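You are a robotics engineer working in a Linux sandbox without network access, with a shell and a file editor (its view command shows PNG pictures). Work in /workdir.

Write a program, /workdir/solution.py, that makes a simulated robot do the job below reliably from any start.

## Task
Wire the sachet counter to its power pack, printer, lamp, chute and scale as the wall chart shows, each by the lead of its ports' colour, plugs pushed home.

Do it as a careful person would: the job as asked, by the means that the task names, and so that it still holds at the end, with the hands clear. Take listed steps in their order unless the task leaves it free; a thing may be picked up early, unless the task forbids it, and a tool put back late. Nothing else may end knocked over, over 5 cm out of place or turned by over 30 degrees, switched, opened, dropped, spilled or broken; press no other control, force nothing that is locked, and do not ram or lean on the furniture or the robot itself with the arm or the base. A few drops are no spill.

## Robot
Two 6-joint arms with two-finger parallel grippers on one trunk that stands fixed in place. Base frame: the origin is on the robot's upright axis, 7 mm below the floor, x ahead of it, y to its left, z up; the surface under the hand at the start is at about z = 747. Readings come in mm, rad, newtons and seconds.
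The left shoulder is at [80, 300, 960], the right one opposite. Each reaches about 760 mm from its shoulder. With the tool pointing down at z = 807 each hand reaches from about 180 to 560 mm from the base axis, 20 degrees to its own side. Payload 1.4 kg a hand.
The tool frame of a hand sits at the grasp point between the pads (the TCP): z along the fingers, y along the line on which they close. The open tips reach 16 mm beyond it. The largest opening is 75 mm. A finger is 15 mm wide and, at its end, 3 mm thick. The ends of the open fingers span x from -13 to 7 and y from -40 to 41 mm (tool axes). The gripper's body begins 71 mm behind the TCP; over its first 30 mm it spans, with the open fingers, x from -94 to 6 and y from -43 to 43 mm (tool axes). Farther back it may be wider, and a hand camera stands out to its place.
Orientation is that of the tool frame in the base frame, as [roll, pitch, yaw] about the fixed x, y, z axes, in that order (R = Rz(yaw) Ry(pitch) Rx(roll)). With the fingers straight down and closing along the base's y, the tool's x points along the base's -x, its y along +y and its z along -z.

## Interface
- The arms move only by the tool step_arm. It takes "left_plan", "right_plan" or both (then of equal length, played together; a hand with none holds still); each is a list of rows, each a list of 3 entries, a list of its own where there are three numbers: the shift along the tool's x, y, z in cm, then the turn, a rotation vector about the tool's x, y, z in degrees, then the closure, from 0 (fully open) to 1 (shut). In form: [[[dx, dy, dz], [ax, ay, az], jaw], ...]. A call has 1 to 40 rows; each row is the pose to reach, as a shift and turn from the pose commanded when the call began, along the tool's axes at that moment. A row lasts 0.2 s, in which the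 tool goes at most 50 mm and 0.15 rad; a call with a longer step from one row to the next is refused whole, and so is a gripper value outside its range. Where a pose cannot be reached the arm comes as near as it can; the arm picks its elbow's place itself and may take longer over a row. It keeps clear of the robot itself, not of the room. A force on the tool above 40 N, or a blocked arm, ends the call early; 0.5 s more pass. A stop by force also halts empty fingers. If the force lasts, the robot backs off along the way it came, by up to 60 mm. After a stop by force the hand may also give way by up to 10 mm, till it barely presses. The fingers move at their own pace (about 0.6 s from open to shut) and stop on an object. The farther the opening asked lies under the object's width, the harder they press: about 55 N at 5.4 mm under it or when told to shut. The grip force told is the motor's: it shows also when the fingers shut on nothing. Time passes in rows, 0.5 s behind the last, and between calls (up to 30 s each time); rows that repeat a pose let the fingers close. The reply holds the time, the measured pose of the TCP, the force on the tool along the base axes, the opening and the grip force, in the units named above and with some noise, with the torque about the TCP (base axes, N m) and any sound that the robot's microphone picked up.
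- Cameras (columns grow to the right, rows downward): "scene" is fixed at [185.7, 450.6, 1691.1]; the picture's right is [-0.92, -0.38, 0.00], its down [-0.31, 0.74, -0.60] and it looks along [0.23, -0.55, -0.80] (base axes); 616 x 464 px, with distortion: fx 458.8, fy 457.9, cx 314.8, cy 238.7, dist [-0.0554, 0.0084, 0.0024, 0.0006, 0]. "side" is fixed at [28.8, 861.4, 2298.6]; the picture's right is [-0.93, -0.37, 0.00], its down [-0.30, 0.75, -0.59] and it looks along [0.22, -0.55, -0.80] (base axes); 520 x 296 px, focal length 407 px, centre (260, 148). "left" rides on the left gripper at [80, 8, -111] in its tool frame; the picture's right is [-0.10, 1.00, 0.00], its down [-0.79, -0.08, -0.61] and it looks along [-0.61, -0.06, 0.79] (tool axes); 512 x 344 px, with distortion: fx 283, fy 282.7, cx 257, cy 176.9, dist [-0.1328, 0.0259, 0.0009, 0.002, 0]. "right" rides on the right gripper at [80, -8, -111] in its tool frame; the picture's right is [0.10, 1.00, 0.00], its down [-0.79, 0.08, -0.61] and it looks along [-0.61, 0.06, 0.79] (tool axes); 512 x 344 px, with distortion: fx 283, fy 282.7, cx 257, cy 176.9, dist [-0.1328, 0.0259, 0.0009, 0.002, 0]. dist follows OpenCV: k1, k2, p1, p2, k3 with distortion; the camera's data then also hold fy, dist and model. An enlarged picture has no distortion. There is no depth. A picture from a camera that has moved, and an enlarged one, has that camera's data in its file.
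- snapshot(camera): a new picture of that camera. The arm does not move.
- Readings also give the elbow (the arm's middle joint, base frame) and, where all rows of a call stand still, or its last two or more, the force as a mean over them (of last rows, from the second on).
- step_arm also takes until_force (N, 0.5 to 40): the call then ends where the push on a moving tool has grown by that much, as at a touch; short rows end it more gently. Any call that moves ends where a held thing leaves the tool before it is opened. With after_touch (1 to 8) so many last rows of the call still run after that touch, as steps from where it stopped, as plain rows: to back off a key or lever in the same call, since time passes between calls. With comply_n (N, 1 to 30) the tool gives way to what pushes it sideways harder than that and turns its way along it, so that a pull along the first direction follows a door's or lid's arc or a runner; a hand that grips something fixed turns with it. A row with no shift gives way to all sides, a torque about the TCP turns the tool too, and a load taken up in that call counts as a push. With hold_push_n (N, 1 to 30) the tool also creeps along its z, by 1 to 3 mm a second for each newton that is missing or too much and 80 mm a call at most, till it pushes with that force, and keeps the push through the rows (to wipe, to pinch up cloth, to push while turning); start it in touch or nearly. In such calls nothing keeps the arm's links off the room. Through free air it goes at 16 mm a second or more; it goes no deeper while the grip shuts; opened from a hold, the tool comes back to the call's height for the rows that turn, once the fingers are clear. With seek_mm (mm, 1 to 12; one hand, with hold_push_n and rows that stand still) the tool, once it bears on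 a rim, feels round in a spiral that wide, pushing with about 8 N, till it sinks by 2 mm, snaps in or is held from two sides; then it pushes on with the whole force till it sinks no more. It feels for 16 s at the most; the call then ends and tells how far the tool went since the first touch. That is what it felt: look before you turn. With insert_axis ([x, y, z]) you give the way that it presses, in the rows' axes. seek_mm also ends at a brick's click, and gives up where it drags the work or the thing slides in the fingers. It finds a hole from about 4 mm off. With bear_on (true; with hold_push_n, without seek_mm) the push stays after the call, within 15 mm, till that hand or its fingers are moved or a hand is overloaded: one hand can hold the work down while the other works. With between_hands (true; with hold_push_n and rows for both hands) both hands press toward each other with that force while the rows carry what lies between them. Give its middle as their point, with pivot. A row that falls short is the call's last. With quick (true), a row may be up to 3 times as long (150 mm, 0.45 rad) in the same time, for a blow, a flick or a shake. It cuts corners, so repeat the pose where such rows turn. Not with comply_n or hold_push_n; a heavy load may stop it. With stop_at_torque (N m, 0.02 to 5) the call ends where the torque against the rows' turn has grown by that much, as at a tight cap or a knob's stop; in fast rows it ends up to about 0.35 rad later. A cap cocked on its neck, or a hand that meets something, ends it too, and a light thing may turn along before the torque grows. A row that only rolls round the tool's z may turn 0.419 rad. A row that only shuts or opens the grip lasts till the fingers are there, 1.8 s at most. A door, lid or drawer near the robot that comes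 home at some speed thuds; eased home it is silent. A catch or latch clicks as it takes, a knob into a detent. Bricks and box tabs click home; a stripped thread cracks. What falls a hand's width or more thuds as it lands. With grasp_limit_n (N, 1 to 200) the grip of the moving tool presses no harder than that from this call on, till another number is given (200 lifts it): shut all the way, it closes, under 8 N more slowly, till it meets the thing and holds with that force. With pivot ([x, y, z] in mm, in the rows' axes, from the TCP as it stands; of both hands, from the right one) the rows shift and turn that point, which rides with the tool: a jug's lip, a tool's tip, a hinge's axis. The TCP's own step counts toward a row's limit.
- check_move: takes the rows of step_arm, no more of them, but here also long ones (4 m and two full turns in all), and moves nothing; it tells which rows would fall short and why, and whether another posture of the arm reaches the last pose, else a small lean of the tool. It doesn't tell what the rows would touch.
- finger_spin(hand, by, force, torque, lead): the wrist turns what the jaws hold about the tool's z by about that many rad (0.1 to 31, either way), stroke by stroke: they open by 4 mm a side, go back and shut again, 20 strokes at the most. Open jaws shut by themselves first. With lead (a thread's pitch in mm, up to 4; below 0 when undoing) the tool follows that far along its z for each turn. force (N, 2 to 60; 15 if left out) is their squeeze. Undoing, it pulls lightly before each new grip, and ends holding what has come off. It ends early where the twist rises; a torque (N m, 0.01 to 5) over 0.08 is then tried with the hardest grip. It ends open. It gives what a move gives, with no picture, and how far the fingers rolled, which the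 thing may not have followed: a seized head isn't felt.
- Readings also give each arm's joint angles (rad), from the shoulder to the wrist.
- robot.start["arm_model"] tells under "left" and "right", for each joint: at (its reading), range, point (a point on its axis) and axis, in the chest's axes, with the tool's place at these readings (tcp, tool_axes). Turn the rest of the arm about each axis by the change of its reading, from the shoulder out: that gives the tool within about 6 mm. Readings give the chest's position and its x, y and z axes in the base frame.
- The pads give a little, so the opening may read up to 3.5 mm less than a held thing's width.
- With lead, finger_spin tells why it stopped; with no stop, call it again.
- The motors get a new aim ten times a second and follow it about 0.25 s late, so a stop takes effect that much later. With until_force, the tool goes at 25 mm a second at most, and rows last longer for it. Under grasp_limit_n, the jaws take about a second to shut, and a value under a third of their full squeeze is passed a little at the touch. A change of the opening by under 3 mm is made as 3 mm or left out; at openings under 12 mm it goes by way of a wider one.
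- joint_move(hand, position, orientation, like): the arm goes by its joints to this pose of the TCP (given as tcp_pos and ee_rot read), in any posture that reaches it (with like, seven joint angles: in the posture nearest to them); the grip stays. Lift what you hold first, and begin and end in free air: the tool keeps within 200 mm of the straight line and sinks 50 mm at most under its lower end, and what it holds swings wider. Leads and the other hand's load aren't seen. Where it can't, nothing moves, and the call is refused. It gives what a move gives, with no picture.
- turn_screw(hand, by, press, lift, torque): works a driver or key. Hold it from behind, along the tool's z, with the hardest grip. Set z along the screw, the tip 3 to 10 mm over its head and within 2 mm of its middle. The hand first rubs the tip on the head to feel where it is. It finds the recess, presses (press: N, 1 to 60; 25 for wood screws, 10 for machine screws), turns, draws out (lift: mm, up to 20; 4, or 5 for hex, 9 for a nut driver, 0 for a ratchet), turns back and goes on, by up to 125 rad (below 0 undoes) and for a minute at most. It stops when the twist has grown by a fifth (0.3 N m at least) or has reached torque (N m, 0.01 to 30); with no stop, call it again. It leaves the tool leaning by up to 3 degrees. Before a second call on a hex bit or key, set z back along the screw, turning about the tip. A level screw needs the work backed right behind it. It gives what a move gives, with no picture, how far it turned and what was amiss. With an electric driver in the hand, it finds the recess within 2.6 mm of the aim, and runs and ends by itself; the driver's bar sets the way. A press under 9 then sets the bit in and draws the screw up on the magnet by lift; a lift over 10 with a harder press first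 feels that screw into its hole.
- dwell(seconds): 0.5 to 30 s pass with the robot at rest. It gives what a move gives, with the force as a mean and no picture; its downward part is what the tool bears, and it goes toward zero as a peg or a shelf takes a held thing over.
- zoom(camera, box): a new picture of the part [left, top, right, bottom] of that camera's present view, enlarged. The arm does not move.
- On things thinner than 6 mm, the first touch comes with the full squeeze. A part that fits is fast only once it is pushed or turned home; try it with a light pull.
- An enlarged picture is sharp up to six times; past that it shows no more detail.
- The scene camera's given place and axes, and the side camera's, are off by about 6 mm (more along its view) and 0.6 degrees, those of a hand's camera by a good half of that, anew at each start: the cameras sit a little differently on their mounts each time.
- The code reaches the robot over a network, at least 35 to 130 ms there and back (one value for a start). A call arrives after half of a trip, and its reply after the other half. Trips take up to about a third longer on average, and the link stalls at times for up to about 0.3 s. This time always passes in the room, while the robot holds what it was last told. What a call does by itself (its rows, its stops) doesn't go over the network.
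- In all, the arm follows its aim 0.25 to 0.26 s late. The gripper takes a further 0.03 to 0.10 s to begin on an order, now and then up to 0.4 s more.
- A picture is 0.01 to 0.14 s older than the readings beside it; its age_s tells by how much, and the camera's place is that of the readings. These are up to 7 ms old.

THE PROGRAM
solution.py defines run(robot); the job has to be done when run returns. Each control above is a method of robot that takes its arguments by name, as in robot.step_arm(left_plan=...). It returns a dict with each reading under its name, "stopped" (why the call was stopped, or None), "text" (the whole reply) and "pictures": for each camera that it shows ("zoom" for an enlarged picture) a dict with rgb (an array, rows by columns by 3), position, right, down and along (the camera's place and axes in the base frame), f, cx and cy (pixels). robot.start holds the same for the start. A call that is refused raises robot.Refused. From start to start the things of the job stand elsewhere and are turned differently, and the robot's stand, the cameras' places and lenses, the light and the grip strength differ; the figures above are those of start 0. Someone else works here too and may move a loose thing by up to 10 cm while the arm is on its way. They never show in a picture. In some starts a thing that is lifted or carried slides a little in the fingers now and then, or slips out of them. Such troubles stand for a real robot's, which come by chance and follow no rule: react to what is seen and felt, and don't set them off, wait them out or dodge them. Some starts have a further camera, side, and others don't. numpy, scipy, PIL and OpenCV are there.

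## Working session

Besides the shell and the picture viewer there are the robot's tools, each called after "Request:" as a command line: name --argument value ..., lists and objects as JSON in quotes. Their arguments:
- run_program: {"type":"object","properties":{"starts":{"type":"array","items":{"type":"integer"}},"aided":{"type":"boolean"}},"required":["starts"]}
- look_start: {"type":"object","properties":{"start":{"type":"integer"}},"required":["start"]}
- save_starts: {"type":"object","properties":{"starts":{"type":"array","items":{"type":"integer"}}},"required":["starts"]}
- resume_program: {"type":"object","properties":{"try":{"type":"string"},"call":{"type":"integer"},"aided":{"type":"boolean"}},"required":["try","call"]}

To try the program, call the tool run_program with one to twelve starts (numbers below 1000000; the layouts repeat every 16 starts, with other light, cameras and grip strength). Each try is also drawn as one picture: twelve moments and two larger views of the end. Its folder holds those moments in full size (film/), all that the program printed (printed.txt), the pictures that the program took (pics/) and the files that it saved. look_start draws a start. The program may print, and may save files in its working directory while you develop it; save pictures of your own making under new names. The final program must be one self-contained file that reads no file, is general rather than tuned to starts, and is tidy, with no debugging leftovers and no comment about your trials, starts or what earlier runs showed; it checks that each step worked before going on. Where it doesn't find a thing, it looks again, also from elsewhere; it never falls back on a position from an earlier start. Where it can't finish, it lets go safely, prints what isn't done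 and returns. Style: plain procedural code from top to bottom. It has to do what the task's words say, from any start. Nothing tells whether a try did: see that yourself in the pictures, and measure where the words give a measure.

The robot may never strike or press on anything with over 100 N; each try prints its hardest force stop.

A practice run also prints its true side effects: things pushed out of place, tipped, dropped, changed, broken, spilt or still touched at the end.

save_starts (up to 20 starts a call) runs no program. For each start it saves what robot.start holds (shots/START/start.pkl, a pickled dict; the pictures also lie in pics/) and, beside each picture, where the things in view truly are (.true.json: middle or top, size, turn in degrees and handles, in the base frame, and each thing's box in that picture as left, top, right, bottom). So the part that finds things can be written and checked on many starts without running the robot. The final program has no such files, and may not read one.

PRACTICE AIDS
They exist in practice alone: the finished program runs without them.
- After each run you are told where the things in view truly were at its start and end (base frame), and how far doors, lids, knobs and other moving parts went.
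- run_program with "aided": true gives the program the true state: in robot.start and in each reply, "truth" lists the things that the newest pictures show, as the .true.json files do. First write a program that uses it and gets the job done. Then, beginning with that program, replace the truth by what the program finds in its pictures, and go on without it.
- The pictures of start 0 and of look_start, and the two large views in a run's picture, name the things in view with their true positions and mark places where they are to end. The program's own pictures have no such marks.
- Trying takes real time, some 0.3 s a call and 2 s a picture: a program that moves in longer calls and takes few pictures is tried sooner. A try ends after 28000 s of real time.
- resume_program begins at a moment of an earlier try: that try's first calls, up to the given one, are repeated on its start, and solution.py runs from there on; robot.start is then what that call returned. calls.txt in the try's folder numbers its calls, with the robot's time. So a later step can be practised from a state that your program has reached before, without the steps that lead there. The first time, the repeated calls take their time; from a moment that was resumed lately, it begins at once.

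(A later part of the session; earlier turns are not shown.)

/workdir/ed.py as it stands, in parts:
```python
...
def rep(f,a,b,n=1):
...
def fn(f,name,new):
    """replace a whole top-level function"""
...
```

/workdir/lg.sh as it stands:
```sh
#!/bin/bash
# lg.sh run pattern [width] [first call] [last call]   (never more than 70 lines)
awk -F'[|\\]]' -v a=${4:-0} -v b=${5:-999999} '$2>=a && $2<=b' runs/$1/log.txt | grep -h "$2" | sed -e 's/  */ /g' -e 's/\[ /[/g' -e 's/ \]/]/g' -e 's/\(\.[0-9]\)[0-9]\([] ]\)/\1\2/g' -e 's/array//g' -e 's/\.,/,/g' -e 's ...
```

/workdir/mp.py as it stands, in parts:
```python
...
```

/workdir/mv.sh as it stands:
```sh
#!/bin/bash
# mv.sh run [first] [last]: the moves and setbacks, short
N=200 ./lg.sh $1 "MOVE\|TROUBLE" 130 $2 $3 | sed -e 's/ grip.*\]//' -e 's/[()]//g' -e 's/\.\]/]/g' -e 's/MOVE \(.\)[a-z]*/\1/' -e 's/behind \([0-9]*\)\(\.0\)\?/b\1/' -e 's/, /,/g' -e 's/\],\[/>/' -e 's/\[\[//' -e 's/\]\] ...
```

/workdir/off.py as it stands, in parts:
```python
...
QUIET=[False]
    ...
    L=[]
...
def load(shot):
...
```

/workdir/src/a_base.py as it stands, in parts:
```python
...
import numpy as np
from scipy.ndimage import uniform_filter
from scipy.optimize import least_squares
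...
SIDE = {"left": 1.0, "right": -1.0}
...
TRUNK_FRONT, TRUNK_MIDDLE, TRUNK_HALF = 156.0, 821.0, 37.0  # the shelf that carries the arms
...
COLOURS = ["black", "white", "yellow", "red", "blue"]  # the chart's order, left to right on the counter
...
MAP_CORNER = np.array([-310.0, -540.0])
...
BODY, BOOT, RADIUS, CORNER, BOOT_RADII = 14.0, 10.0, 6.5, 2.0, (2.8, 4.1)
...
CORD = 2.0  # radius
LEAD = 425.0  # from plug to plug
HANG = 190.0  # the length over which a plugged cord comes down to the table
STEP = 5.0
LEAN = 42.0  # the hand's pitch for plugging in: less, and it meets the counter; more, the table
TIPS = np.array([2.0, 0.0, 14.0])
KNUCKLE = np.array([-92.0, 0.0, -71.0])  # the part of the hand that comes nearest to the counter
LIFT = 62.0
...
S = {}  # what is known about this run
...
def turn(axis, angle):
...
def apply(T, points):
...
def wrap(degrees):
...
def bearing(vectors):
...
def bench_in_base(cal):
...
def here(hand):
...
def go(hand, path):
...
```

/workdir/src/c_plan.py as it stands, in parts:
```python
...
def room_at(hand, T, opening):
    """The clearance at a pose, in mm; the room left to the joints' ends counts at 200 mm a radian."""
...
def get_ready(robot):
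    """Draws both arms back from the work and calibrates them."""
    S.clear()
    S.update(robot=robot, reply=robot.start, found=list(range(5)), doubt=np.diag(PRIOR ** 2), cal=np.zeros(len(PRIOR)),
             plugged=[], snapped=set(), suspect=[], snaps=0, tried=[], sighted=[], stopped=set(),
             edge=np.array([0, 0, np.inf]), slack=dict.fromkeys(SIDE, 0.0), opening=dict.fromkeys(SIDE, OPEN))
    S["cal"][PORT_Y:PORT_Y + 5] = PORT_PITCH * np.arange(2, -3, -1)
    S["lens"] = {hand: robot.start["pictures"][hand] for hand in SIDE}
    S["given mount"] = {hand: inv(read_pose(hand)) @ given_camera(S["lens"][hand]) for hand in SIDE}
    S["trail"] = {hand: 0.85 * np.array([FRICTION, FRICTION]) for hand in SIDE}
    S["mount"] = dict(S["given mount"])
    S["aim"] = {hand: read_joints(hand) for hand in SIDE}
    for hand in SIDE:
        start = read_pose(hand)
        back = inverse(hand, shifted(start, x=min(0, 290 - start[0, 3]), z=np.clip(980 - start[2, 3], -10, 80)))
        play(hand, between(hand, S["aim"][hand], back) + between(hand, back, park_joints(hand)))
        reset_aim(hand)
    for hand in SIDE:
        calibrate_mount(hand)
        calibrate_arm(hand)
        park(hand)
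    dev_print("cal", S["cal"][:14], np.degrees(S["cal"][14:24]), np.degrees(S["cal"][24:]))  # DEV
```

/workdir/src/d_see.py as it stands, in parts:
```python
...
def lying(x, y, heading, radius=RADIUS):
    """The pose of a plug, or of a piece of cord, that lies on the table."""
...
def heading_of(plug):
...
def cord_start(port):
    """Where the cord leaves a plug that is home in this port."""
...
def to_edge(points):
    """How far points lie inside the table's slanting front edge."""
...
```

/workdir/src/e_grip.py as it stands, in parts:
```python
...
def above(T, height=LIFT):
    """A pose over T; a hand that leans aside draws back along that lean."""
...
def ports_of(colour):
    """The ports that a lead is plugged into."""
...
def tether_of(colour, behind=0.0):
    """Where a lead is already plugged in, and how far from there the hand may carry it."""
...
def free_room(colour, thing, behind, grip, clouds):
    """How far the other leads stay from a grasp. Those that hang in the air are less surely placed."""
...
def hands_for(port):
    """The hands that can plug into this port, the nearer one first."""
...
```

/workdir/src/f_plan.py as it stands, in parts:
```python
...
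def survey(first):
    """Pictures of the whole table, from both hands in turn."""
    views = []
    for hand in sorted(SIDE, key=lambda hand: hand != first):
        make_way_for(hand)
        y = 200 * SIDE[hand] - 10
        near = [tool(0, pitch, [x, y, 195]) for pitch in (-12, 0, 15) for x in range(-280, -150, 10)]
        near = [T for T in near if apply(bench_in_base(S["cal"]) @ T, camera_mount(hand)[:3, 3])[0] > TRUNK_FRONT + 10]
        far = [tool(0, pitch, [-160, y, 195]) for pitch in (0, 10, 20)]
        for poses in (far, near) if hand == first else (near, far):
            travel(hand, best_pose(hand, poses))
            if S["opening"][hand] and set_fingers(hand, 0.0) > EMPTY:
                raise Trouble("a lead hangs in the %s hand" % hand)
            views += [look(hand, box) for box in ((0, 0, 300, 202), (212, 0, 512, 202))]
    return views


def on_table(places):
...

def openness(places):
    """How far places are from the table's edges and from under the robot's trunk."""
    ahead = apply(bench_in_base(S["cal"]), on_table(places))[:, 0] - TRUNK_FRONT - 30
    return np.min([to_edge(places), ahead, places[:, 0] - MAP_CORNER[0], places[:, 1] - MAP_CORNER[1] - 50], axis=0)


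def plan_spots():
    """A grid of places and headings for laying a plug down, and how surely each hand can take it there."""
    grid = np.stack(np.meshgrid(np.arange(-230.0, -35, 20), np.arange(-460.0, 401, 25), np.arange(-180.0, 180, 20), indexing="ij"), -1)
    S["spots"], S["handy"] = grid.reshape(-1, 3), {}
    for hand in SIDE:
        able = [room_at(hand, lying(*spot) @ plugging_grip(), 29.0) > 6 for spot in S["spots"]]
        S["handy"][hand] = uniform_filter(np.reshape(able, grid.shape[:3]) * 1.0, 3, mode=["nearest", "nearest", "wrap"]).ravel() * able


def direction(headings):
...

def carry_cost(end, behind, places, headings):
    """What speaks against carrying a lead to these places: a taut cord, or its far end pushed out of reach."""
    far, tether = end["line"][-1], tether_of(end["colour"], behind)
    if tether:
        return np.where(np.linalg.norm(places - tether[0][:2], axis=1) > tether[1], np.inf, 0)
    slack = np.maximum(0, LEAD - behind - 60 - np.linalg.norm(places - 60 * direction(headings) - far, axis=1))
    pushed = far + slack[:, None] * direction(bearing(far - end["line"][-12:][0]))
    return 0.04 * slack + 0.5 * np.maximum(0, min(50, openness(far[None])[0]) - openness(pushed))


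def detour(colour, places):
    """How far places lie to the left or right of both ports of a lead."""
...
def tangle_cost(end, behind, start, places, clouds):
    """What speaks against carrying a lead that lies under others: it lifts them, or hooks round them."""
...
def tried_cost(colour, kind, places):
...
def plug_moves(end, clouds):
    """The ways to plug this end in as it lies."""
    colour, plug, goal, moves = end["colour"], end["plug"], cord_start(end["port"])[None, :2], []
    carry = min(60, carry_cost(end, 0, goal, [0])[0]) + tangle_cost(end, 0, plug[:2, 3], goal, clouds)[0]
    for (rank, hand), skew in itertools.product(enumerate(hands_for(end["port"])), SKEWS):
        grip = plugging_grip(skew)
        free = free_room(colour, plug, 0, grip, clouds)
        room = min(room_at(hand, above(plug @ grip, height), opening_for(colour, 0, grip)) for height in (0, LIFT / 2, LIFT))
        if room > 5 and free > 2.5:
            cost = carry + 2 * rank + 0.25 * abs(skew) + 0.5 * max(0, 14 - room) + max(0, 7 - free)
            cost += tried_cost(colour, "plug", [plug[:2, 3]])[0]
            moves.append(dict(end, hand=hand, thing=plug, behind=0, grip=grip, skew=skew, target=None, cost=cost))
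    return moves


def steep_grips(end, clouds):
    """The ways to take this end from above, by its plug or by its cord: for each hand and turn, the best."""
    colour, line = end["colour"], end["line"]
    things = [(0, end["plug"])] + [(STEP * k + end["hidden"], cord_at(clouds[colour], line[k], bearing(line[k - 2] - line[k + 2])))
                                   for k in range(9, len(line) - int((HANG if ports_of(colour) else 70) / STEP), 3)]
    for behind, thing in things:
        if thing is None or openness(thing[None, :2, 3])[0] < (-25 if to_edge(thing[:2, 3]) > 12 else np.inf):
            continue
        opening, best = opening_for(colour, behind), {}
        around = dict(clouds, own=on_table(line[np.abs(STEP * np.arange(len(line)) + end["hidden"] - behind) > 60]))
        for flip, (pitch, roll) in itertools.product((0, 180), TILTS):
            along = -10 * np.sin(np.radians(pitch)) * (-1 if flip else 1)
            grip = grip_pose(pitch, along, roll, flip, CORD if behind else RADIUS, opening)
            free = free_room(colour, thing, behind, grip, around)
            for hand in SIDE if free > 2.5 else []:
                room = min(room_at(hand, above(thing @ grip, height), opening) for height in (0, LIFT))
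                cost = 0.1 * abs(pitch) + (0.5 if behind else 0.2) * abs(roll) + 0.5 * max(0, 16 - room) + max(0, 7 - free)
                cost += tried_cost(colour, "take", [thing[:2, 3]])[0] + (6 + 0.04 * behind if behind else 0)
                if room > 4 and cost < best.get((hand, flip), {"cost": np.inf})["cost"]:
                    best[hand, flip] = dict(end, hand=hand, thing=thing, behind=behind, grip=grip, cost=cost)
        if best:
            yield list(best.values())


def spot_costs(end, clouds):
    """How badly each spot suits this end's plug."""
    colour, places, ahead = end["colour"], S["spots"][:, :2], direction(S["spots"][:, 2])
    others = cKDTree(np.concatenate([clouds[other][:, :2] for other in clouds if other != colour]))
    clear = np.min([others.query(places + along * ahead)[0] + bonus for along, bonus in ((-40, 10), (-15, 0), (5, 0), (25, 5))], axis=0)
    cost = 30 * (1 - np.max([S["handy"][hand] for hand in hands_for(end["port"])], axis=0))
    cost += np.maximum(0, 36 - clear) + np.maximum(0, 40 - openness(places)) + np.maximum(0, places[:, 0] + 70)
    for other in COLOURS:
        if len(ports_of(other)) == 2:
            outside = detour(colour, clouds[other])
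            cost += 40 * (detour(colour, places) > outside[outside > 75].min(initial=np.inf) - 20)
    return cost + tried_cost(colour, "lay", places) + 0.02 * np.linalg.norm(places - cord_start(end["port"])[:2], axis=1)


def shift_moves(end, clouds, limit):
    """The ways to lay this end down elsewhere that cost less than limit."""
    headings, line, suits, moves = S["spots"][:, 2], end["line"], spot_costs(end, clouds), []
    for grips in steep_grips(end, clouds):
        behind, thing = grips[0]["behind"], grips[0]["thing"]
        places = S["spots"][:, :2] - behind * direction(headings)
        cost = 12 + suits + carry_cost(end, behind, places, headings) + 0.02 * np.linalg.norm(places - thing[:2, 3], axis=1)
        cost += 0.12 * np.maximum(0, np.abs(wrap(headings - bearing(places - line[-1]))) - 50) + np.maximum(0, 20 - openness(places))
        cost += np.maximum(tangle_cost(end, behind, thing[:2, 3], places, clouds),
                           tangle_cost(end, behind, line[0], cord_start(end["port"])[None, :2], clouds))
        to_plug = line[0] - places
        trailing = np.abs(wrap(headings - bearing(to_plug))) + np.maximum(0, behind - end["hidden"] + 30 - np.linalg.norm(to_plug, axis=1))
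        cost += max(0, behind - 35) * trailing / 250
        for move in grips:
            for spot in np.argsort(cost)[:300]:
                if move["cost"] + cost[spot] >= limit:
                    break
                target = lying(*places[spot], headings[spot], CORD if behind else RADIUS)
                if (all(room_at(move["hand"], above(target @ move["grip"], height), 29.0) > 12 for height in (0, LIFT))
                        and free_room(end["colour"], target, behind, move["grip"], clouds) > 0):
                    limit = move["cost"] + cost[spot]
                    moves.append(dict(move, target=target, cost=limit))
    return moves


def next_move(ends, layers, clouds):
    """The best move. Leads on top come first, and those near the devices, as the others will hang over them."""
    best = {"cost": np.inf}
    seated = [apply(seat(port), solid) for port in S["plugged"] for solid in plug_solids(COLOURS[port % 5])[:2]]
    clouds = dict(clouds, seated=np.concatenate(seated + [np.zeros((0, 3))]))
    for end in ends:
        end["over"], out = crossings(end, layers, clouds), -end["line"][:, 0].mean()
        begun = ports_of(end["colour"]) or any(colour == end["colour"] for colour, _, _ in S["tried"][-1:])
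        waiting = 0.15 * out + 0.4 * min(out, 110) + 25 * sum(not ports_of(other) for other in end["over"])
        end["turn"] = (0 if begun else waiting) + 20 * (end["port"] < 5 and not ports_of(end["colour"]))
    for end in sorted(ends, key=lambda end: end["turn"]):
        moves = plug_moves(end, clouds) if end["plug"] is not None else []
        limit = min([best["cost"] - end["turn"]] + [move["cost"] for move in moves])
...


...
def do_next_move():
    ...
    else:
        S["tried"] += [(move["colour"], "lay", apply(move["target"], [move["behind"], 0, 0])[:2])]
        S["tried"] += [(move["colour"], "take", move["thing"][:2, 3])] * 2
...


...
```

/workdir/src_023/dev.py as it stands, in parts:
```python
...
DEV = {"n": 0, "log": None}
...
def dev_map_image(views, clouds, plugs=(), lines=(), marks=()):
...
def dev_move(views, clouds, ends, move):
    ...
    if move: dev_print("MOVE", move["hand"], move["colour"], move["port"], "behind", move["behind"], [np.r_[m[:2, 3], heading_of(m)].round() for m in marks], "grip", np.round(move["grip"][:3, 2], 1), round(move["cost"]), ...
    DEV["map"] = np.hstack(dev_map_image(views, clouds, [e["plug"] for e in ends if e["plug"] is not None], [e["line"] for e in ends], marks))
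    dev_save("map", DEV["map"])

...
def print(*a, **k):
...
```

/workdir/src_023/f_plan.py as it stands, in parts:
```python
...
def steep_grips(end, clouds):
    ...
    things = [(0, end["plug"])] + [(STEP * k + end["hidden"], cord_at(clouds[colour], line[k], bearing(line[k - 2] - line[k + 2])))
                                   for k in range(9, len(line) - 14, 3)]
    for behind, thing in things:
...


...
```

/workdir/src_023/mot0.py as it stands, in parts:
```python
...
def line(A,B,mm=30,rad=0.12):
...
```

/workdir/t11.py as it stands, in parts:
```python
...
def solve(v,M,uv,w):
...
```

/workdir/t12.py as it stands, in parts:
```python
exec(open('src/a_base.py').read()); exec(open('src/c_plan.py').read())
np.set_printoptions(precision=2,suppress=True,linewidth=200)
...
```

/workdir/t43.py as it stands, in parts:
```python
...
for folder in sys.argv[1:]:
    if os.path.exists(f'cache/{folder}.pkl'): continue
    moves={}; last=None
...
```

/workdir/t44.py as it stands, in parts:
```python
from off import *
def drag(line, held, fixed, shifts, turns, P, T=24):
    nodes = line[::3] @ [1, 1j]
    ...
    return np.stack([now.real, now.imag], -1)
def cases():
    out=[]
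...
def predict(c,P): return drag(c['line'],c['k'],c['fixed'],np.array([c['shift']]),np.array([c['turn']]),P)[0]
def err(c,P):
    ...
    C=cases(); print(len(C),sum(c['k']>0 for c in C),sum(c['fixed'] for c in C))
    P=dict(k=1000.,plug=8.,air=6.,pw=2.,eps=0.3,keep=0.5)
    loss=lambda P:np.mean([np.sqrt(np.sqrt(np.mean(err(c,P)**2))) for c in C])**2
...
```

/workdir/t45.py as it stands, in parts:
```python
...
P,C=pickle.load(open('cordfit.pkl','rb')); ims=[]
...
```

View /workdir/v/m.png

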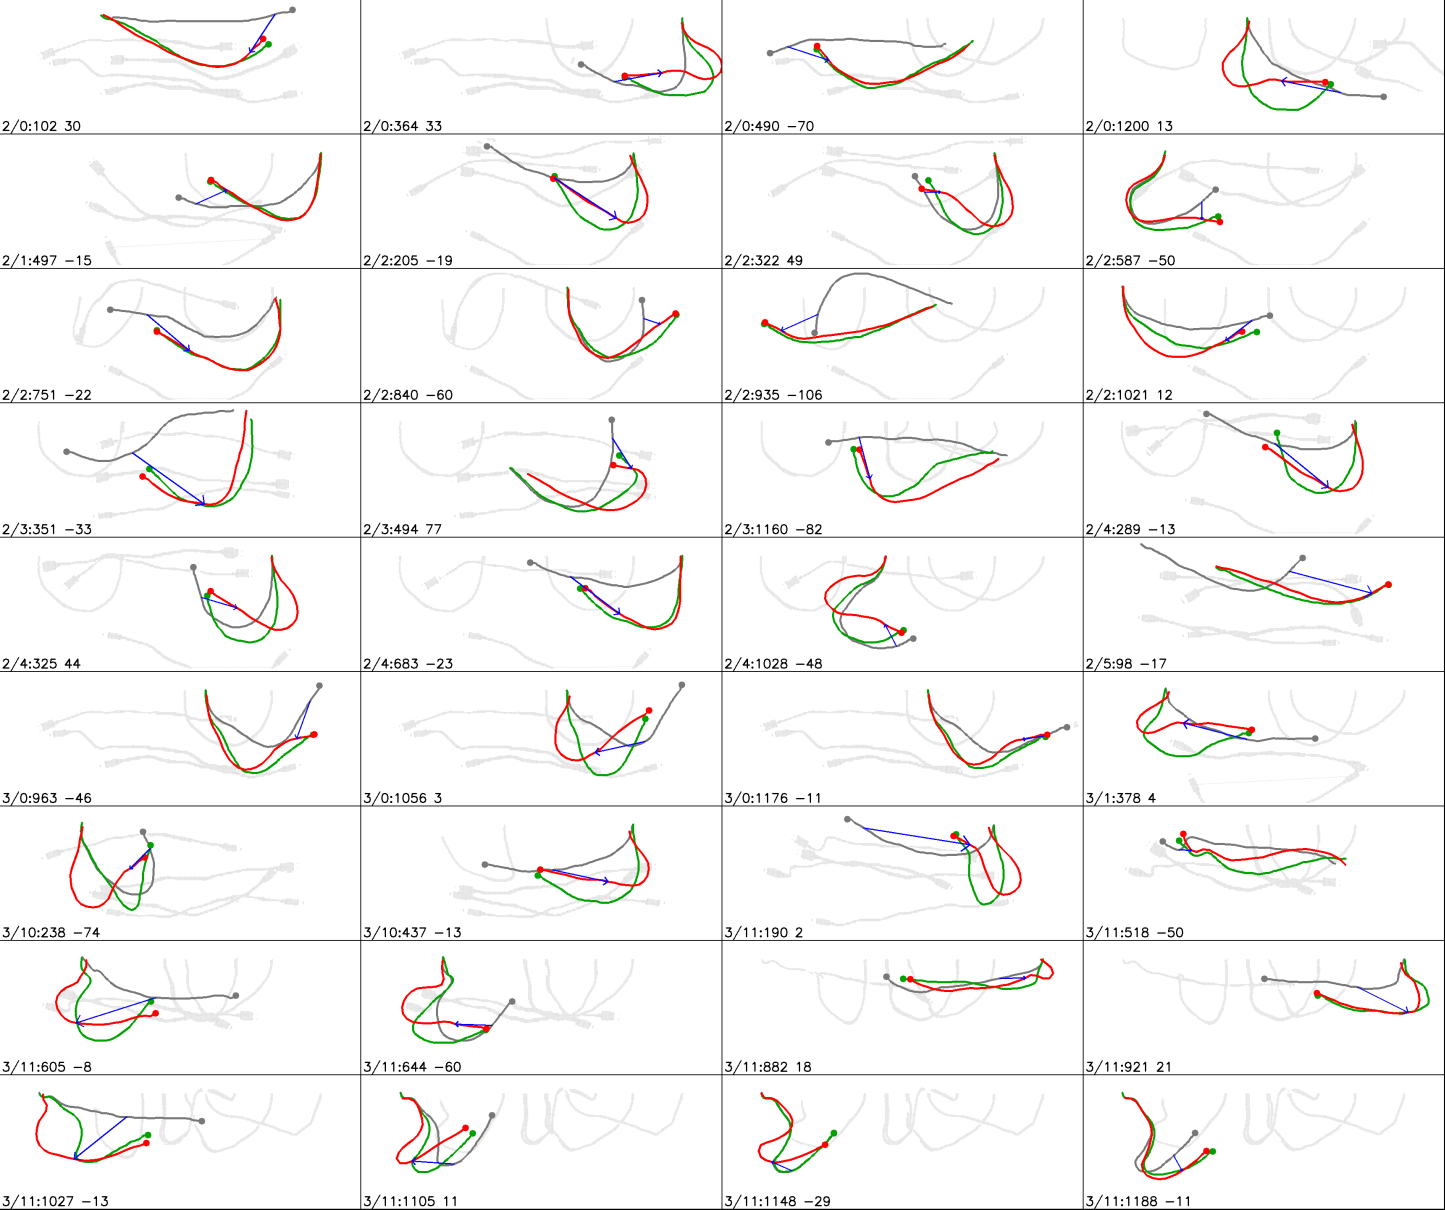

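```bash
cd /workdir && python3 - <<'E'
import re
s=open('t44.py').read()
a=s.index('def drag'); b=s.index('def cases')
s=s[:a]+'''def drag(line, held, fixed, shifts, turns, P, T=int(os.environ.get('T',20))):
    nodes = line[::3] @ [1, 1j]
    order, lengths, first = np.arange(len(nodes)), np.abs(np.diff(nodes)), np.unwrap(np.angle(np.diff(nodes)))
    chain, bends = np.tri(len(nodes), len(first), -1), np.diff(np.eye(len(first) + 2)[2:], axis=0)
    rigid = np.ones(len(bends)); rigid[0]=P['r']
    springs, gripped = P['k'] * bends.T * rigid @ bends, np.isin(order, (held, held + 1))
    friction = np.r_[P['plug'], P['p2'], np.ones(len(nodes) - 4), (1000, 1000) if fixed else (P['p2'], P['plug'])]
    start = np.r_[nodes[0].real, nodes[0].imag, first]
    state, now, speed = start + 0 * turns[:, None], nodes + 0 * turns[:, None], np.zeros((len(turns), len(nodes)))
    for share in np.arange(1, T + 9) / T:
        carried = nodes[held] + share * shifts[:, None] + (nodes - nodes[held]) * np.exp(1j * share * turns[:, None])
        weight = np.where(gripped & (share <= 1), 1e4, friction * (np.clip(np.abs(order - held) / P['air'], 0, 1) if share <= 1 else 1) / (speed + P['eps']))
        J = np.dstack([np.ones(now.shape), np.full(now.shape, 1j), 1j * chain * np.diff(now)[:, None]])
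        JW = J.conj().transpose(0, 2, 1) * weight[:, None]
        pull = (JW @ ((now - carried) * gripped * (share <= 1))[..., None]).real + ((state - P['keep'] * start) @ springs)[..., None]
        step = np.linalg.solve((JW @ J).real + springs, pull)[..., 0]
        state = state - step / np.maximum(1, np.abs(step[:, 2:]).max(1, keepdims=True) / 0.3)
        new = state[:, :2] @ [[1], [1j]] + lengths * np.exp(1j * state[:, 2:]) @ chain.T
        now, speed = new, np.abs(new - now)
    return np.stack([now.real, now.imag], -1)
'''+s[b:]
s=s.replace("P=dict(k=1000.,plug=8.,air=6.,pw=2.,eps=0.3,keep=0.5)","P=dict(k=9000.,plug=20.,p2=3.,air=12.,eps=0.3,keep=0.5,r=1.)")
s+='''    for m in (0,1):
        E=[]
        for c in C:
            if (c['k']>0)!=m: continue
            p=predict(c,P); a=c['after']; g=c['line'][3*c['k']]+[c['shift'].real,c['shift'].imag]; h=bearing(c['line'][max(0,3*c['k']-2)]-c['line'][3*c['k']+2])+np.degrees(c['turn'])
            E.append([np.linalg.norm(p[0]-a[0]),abs(wrap(bearing(p[0]-p[1])-bearing(a[0]-a[4]))),err(c,P).max(),np.linalg.norm(g+15*c['k']*direction([h])[0]-a[0]),abs(wrap(h-bearing(a[0]-a[4])))])
        print(np.percentile(E,[50,80,95],axis=0))
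'''
open('t44.py','w').write(s)
E
time python3 t44.py && python3 t45.py c; ./mv.sh 023_start11
```

```text
157 82 96
21.498869248595444
19.2 {'k': 9000.0, 'plug': 20.0, 'p2': 3.0, 'air': 36.0, 'eps': 0.3, 'keep': 0.5, 'r': 81.0}
19.0 {'k': 9000.0, 'plug': 20.0, 'p2': 12.0, 'air': 36.0, 'eps': 0.6, 'keep': 0.5, 'r': 81.0}
18.2 {'k': 6000.0, 'plug': 13.33, 'p2': 12.0, 'air': 36.0, 'eps': 0.6, 'keep': 0.75, 'r': 81.0}
18.2 {'k': 6000.0, 'plug': 13.33, 'p2': 12.0, 'air': 36.0, 'eps': 0.6, 'keep': 0.75, 'r': 81.0}
[[ 7.47 11.34 24.82  6.36 18.93]
 [12.19 22.24 46.25 13.73 34.56]
 [39.53 35.79 68.53 38.65 64.34]]
[[18.73 10.08 29.94 25.98 29.63]
 [32.01 27.48 43.28 59.13 45.25]
 [45.53 43.81 64.96 92.14 58.73]]

[100] r red 8 b0 -39,-314,-90>-110,-285,-60 39 
[139] r red 8 b0 -112,-288,-60 0 
[190] r red 3 b45 -52,54,58>-92,-199,60 64 
[233] r red 3 b0 -65,-167,35 0  ! red MOVED
[261] r red 3 b0 -65,-169,35 28  ! red MOVED
[289] r red 3 b0 -64,-167,35>-210,15,80 32 
[331] r red 3 b0 -211,8,95>-130,-35,80 34 
[371] r red 3 b0 -132,-31,65 0 
[423] r yellow 7 b0 -232,-278,-75 83 
[470] r yellow 2 b0 -270,136,90 2 
[518] l white 6 b45 -103,165,90>-104,136,40 88 
[555] l white 6 b0 -78,160,35 0 
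[605] l white 1 b195 -136,18,-92>-196,207,-100 70 
[644] l white 1 b75 -200,77,-40>-197,164,-100 34 
[683] l white 1 b0 -213,93,-70 70 
[734] l black 5 b0 -157,266,75 100 
[796] r blue 9 b0 -178,-195,-90 88 s24
[882] r blue 4 b285 -89,-271,102>-88,-332,120 102 
[921] r blue 4 b225 -111,-262,79>-171,-382,100 83 
[958] r blue 4 b0 -130,-168,65 15 
[1027] r black 0 b180 -99,92,-87>-199,217,-100 101 
[1068] l black 0 b0 -142,38,-65>-110,115,-40 66 
[1105] l black 0 b150 -212,170,-71>-205,270,-60 52 
[1148] l black 0 b135 -228,225,-71>-207,273,-100 46 
[1188] l black 0 b75 -192,175,-49>-228,155,-60 52 
[1225] l black 0 b0 -181,83,-50 6 
real	0m19.850s
user	0m19.797s
sys	0m0.044s
```

View /workdir/v/m.png

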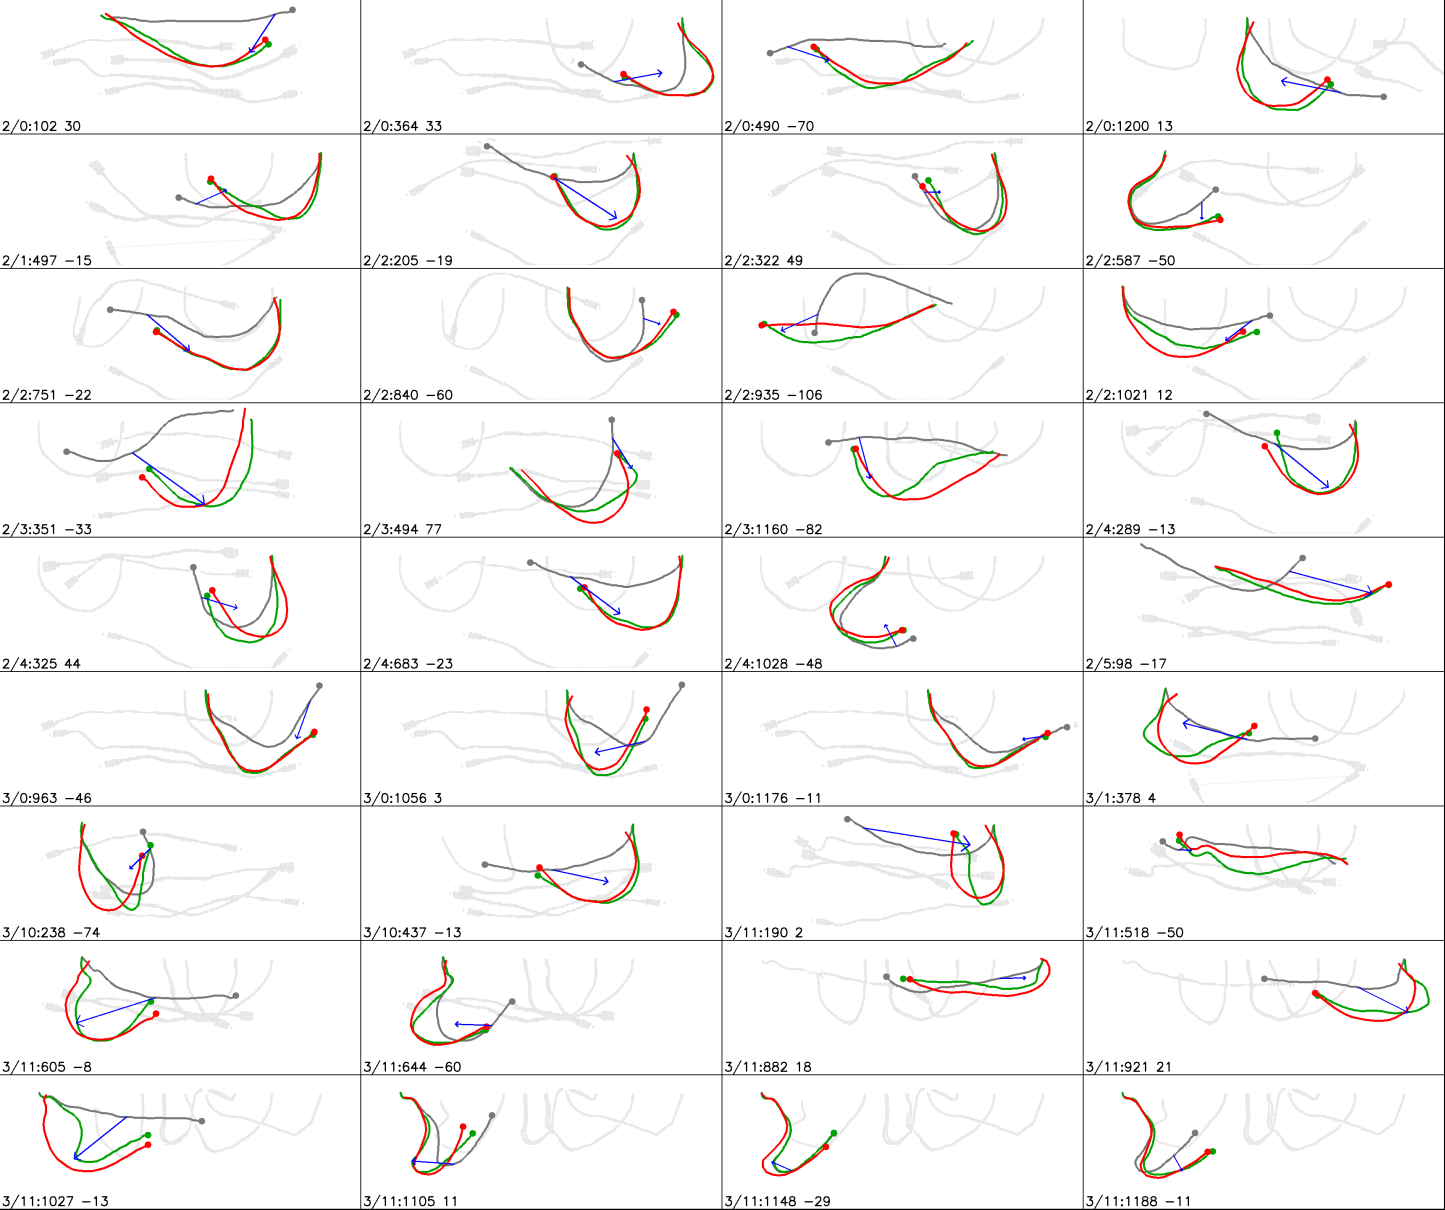

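```bash
cd /workdir && ./lg.sh 023_start12 " end " 210 273 273; echo; ./lg.sh 023_start12 " end " 210 372 372; echo;  ./lg.sh 023_start11 " end " 210 423 423; B=0 SC=0.55 python3 mp.py 023_start11:100,423,518,734,882,1027 023_start13:97,459 023_start9:103,751
```

```text
[273] end white 6 [-90. 123.] True 0 {'red': (169, 371)} 51 [('r', 0, False, 46), ('l', 0, False, 31)]
[273] end black 5 [-96. 307.] True 0 {} 65 [('l', 0, True, 3), ('l', 0, True, 6)]
[273] end white 1 [-128. -302.] True 0 {'red': (64, 266)} 71 [('r', 0, True, 183)]
[273] end yellow 7 [-211. -288.] True 0 {} 77 [('r', 0, True, 4), ('r', 0, True, 7)]
[273] end black 0 [-184. -119.] True 0 {} 85 []
[273] end blue 9 [-156. -208.] True 0 {'black': (290, 293), 'red': (23, 156)} 91 []
[273] end yellow 2 [-215. 136.] True 0 {} 97 [('r', 0, True, 5), ('r', 0, True, 8)]
[273] end blue 4 [-169. 204.] True 0 {'black': (137, 140), 'red': (274, 407)} 111 [('r', 0, True, 91), ('r', 0, True, 91)]

[372] end white 6 [-96. 134.] False 0 {'black': (24, 33), 'red': (185, 391)} 51 [('l', 60.0, False, 54)]
[372] end blue 9 [-153. -211.] True 0 {'black': (381, 419), 'red': (29, 157)} 66 []
[372] end white 1 [-127. -304.] True 0 {'black': (422, 431), 'red': (64, 270)} 71 [('r', 0, True, 196)]
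[372] end yellow 7 [-209. -287.] True 0 {} 77 [('r', 0, True, 4), ('r', 0, True, 7)]
[372] end blue 4 [-170. 206.] True 0 {'black': (16, 54), 'red': (278, 406)} 86 []
[372] end yellow 2 [-215. 137.] True 0 {} 97 [('r', 0, True, 5), ('r', 0, True, 8)]

[423] end white 6 [-82. 201.] True 0 {'red': (280, 444)} 54 [('l', 45.0, False, 39), ('l', 45.0, False, 34)]
[423] end white 1 [-138. -208.] False 0 {'red': (0, 165)} 74 []
[423] end yellow 7 [-232. -278.] True 0 {} 83 [('r', 0, True, 3), ('r', 0, True, 6)]
[423] end black 5 [-155. 267.] True 0 {'red': (386, 402), 'blue': (113, 118)} 92 [('l', 0, True, 6), ('l', 0, True, 9)]
[423] end blue 9 [-181. -196.] True 0 {'black': (97, 121), 'red': (54, 103)} 95 []
[423] end yellow 2 [-275. 149.] True 0 {} 103 [('r', 0, True, 7), ('r', 0, True, 10)]
[423] end black 0 [-199. -138.] True 0 {'red': (28, 44), 'blue': (312, 317)} 112 []
[423] end blue 4 [-107. 211.] True 0 {'black': (314, 338), 'red': (332, 381)} 115 []
```

View /workdir/v/m.png

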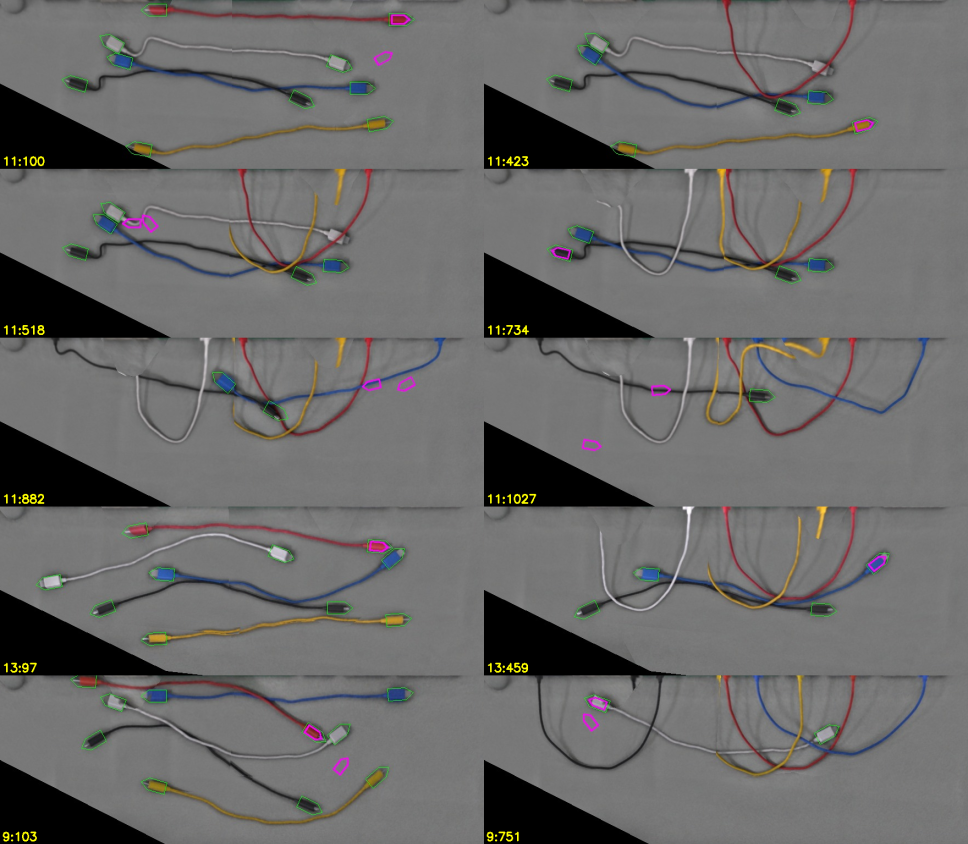

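```bash
cd /workdir && python3 - <<'E'
from ed import *
rep('a_base.py','from scipy.ndimage','from scipy.interpolate import NearestNDInterpolator\nfrom scipy.ndimage')
rep('a_base.py','STEP = 5.0\n','STEP = 5.0\nSPRING, SET, PLUG_DRAG = 6000.0, 0.7, 13.0  # a cord\'s stiffness, the share of its bends that stays, a plug\'s friction\n')
fn('f_plan.py','openness','''
def inside(places):
    """How far places are from the table's edges."""
    return np.min([to_edge(places), places[..., 0] - MAP_CORNER[0], places[..., 1] - MAP_CORNER[1]], axis=0)


def openness(places):
    """How far places are from the table's edges and from under the robot's trunk."""
    ahead = apply(bench_in_base(S["cal"]), on_table(places))[:, 0] - TRUNK_FRONT - 30
    return np.min([inside(places), ahead, places[:, 1] - MAP_CORNER[1] - 50], axis=0)
''')
rep('f_plan.py','''        S["handy"][hand] = uniform_filter(np.reshape(able, grid.shape[:3]) * 1.0, 3, mode=["nearest", "nearest", "wrap"]).ravel() * able
''','''        surely = uniform_filter(np.reshape(able, grid.shape[:3]) * 1.0, 3, mode=["nearest", "nearest", "wrap"]).ravel()
        S["handy"][hand] = NearestNDInterpolator(S["spots"], surely * (1 + np.array(able)) / 2)
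''')
fn('f_plan.py','carry_cost','''
def dragged(line, held, plugged, shifts, turns):
    """How a lead comes to lie when its point number held is shifted and turned in each of these ways and let go.

    The lead is a chain of springy links that rubs on the table; points are complex numbers here.
    """
    nodes, shifts, turns = line @ [1, 1j], shifts @ [[1], [1j]], np.radians(turns)[:, None]
    order, links = np.arange(len(nodes)), np.diff(nodes)
    chain, bends = np.tri(len(nodes), len(links), -1), np.diff(np.eye(len(links) + 2)[2:], axis=0)
    springs = SPRING * bends.T * np.where(order[:-2], 1, 50) @ bends
    friction = np.select([order < 2, order >= len(nodes) - 2], [PLUG_DRAG, 1e4 if plugged else PLUG_DRAG], 1)
    start = np.r_[line[0], np.unwrap(np.angle(links))]
    state, now, speed = start + 0 * turns, nodes + 0 * turns, 0 * turns
    for share in np.arange(1, 29) / 20:
        gripped = np.isin(order - held, (0, 1)) & (share <= 1)
        weight = 1e4 * gripped + friction * (np.abs(order - held) / 36 if share <= 1 else 1) / (speed + 0.6)
        miss = gripped * (now - nodes[held] - share * shifts - (nodes - nodes[held]) * np.exp(1j * share * turns))
        J = np.dstack([np.ones(now.shape), np.full(now.shape, 1j), 1j * chain * np.diff(now)[:, None]])
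        weighted = J.conj().transpose(0, 2, 1) * weight[:, None]
        pull = (weighted @ miss[..., None]).real + ((state - SET * start) @ springs)[..., None]
        step = np.linalg.solve((weighted @ J).real + springs, pull)[..., 0]
        state = state - step / np.maximum(1, np.abs(step[:, 2:]).max(1, keepdims=True) / 0.3)
        after = state[:, :2] @ [[1], [1j]] + np.abs(links) * np.exp(1j * state[:, 2:]) @ chain.T
        now, speed = after, np.abs(after - now)
    return np.dstack([now.real, now.imag])


def hazard(lines):
    """What speaks against these lies of a lead: near the table's edge, against the devices, out of reach or kinked."""
    kink = np.abs(wrap(np.diff(bearing(np.diff(lines, axis=1))))).max(1)
    return (3 * np.maximum(0, 45 - inside(lines[:, [0, -1]])).sum(1) + np.maximum(0, 20 - inside(lines).min(1))
            + 0.5 * np.maximum(0, 50 - openness(lines[:, -1])) + 0.1 * np.maximum(0, lines[..., 0].max(1) + 30)
            + 0.3 * np.maximum(0, kink - 25))


def carry(end, behind, thing, places, headings):
    """The cost of carrying a lead to these places, and the spots where its plug then comes to lie."""
    line, tether, turns = end["line"][::3], tether_of(end["colour"], behind), wrap(headings - heading_of(thing))
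    cost = 0.02 * np.linalg.norm(places - thing[:2, 3], axis=1) + np.abs(turns) * behind / 1000
    if tether:
        cost += 1000 * (np.linalg.norm(places - tether[0][:2], axis=1) > tether[1])
    if len(line) < 5:
        return cost, np.c_[places, headings]
    lines = dragged(line, round((behind - end["hidden"]) / 3 / STEP), bool(tether), places - thing[:2, 3], turns)
    headings = bearing(lines[:, 0] - lines[:, 1])
    return cost + np.maximum(0, hazard(lines) - hazard(line[None])), np.c_[lines[:, 0] + end["hidden"] * direction(headings), headings]
''')
rep('f_plan.py','''    carry = min(60, carry_cost(end, 0, goal, [0])[0]) + tangle_cost(end, 0, plug[:2, 3], goal, clouds)[0]
''','''    way = min(60, carry(end, 0, plug, goal, np.zeros(1))[0][0]) + tangle_cost(end, 0, plug[:2, 3], goal, clouds)[0]
''')
rep('f_plan.py','cost = carry + 2 * rank','cost = way + 2 * rank')
rep('f_plan.py','for k in range(9, len(line) - int((HANG if ports_of(colour) else 70) / STEP), 3)]','for k in range(9, len(line) - 14, 3)]')
rep('f_plan.py','''(6 + 0.04 * behind if behind else 0)
''','''(6 + 0.04 * behind if behind else 0)
                cost += 0.2 * max(0, behind + HANG + 40 - LEAD) * len(ports_of(colour))
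''')
fn('f_plan.py','spot_costs','''
def spot_costs(end, clouds, spots):
    """How badly each spot suits this end's plug."""
    colour, places, ahead = end["colour"], spots[:, :2], direction(spots[:, 2])
    others = cKDTree(np.concatenate([clouds[other][:, :2] for other in clouds if other != colour]))
    clear = np.min([others.query(places + along * ahead)[0] + bonus for along, bonus in ((-40, 10), (-15, 0), (5, 0), (25, 5))], axis=0)
    cost = 30 * (1 - np.max([S["handy"][hand](spots) for hand in hands_for(end["port"])], axis=0))
    cost += np.maximum(0, 36 - clear) + np.maximum(0, 40 - openness(places)) + np.maximum(0, places[:, 0] + 70)
    for other in COLOURS:
        if len(ports_of(other)) == 2:
            outside = detour(colour, clouds[other])
            cost += 40 * (detour(colour, places) > outside[outside > 75].min(initial=np.inf) - 20)
    return cost + tried_cost(colour, "lay", places) + 0.02 * np.linalg.norm(places - cord_start(end["port"])[:2], axis=1)
''')
fn('f_plan.py','shift_moves','''
def shift_moves(end, clouds, limit):
    """The ways to lay this end down elsewhere that cost less than limit. A rough guess picks those worth working out."""
    headings, line, suits, moves = S["spots"][:, 2], end["line"], spot_costs(end, clouds, S["spots"]), []
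    for grips in steep_grips(end, clouds):
        behind, thing = grips[0]["behind"], grips[0]["thing"]
        places = S["spots"][:, :2] - behind * direction(headings)
        base = 12 + np.maximum(0, 20 - openness(places)) + 1000 * (np.abs(wrap(headings - heading_of(thing))) > 120)
        base += np.maximum(tangle_cost(end, behind, thing[:2, 3], places, clouds),
                           tangle_cost(end, behind, line[0], cord_start(end["port"])[None, :2], clouds))
        to_plug = line[0] - places
        trailing = np.abs(wrap(headings - bearing(to_plug))) + np.maximum(0, behind - end["hidden"] + 30 - np.linalg.norm(to_plug, axis=1))
        rough = base + suits + max(0, behind - 35) * trailing / 400
        picks = [pick for pick in np.argsort(rough)[:300] if min(move["cost"] for move in grips) + rough[pick] < limit + 15]
        if not picks:
            continue
        cost, landed = carry(end, behind, thing, places[picks], headings[picks])
        cost += base[picks] + spot_costs(end, clouds, landed)
        for move, best in itertools.product(grips, np.argsort(cost)):
            target = lying(*places[picks[best]], headings[picks[best]], CORD if behind else RADIUS)
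            if (move["cost"] + cost[best] < limit
                    and all(room_at(move["hand"], above(target @ move["grip"], height), 29.0) > 12 for height in (0, LIFT))
                    and free_room(end["colour"], target, behind, move["grip"], clouds) > 0):
                limit = move["cost"] + cost[best]
                moves.append(dict(move, target=target, landed=landed[best], cost=limit))
    return moves
''')
rep('f_plan.py','''        begun = ports_of(end["colour"]) or any(colour == end["colour"] for colour, _, _ in S["tried"][-1:])
        waiting = 0.15 * out + 0.4 * min(out, 110) + 25 * sum(not ports_of(other) for other in end["over"])
''','''        end["depth"] = 0.7 * out + 0.2 * min(out, 110) + 40 * sum(not ports_of(other) for other in end["over"])
    for end in ends:
        begun = ports_of(end["colour"]) or any(colour == end["colour"] for colour, _, _ in S["tried"][-1:])
        waiting = 60 + end["depth"] - min(other["depth"] for other in ends if not ports_of(other["colour"]) or other is end)
''')
rep('f_plan.py','''apply(move["target"], [move["behind"], 0, 0])[:2])]''','''move["landed"][:2])]''')
rep('f_plan.py','''        y = 200 * SIDE[hand] - 10
''','''        y = 200 * SIDE[hand] - 10 + 35 * np.sin(2.4 * S["surveys"])
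''')
rep('f_plan.py','''((0, 0, 300, 202), (212, 0, 512, 202))]
''','''((0, 0, 300, 202), (212, 0, 512, 202))]
    S["surveys"] += 1
''')
rep('f_plan.py','"""Pictures of the whole table, from both hands in turn."""','"""Pictures of the whole table, from both hands in turn and from other places each time."""')
rep('c_plan.py','snaps=0, tried','snaps=0, surveys=0, tried')
rep('dev.py','''    DEV["map"] = np.hstack(dev_map_image(views, clouds, [e["plug"] for e in ends if e["plug"] is not None], [e["line"] for e in ends], marks))''','''    DEV["map"] = np.hstack(dev_map_image(views, clouds, [e["plug"] for e in ends if e["plug"] is not None], [e["line"] for e in ends], marks + ([lying(*move["landed"])] if move and move["behind"] else [])))''')
E
cat > t46.py <<'E'
# planner on cached surveys: run:n,n or run:lo-hi
from off import *
import time
QUIET[0]=os.environ.get('V')!='1'; ims=[]
for a in sys.argv[1:]:
    folder,ns=a.split(':'); D=pickle.load(open(f'cache/{folder}.pkl','rb')); pick=[]
    for part in ns.split(','):
        lo,hi=(list(map(int,part.split('-')))*2)[:2]; pick+=[d for d in D if lo<=d['n']<=hi]
    S.clear(); S.update(D[0]['S']); plan_spots(); keep={k:S[k] for k in ('spots','handy')}
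    for d in pick:
        S.clear(); S.update(d['S']); S.update(keep); t=time.time(); crossings=lambda e,L,C:e['over']
        import off; off.crossings=crossings
        if os.environ.get('FRESH'): S['tried']=S['tried'][-1:]
        m=next_move(d['ends'],None,d['clouds']); t=time.time()-t
        im=np.full((320,900,3),150,np.uint8); px=lambda p:np.int32(np.c_[400-p[:,1],-p[:,0]])
        yy,xx=np.mgrid[:320,:900]; im[to_edge(np.dstack([-yy,400-xx]))<0]=60
        for c,rgb in zip(COLOURS,[(0,0,0),(255,255,255),(0,220,255),(0,0,255),(255,60,0)]):
            for p in px(d['clouds'][c]): cv2.circle(im,tuple(map(int,p)),1,rgb,-1)
        txt='%s:%d %.0fs '%(folder[2]+'/'+folder[9:],d['n'],t)
        if m:
            txt+='%s %s%d b%d c%d'%(m['hand'][0],m['colour'][:3],m['port'],m['behind'],m['cost']-m['turn'])
            T=m['target'] if m['target'] is not None else lying(*cord_start(m['port'])[:2],0)
            l=dragged(m['line'][::3],round((m['behind']-m['hidden'])/15),bool(ports_of(m['colour'])),(T-m['thing'])[None,:2,3],wrap(np.array([heading_of(T)-heading_of(m['thing'])])))[0]
            cv2.polylines(im,[px(l)],False,(0,255,0),3); cv2.circle(im,tuple(map(int,px(l)[0])),8,(0,255,0),-1)
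            p,q=px(np.array([m['thing'][:2,3],T[:2,3]])); cv2.arrowedLine(im,tuple(map(int,p)),tuple(map(int,q)),(255,0,255),3)
        cv2.putText(im,txt,(4,310),0,1,(0,255,255),2); im[-2:]=0; im[:,-2:]=0; ims.append(im)
while len(ims)%4: ims.append(ims[0]*0)
cv2.imwrite('v/m.png',cv2.resize(np.vstack([np.hstack(ims[i:i+4]) for i in range(0,len(ims),4)]),None,fx=0.42,fy=0.42,interpolation=cv2.INTER_AREA))
E
time python3 t46.py 023_start12:103-1251 023_start11:190,518,605,644,882,1027,1068,1105,1148
```

```text
real	0m24.986s
user	0m24.462s
sys	0m0.528s
```

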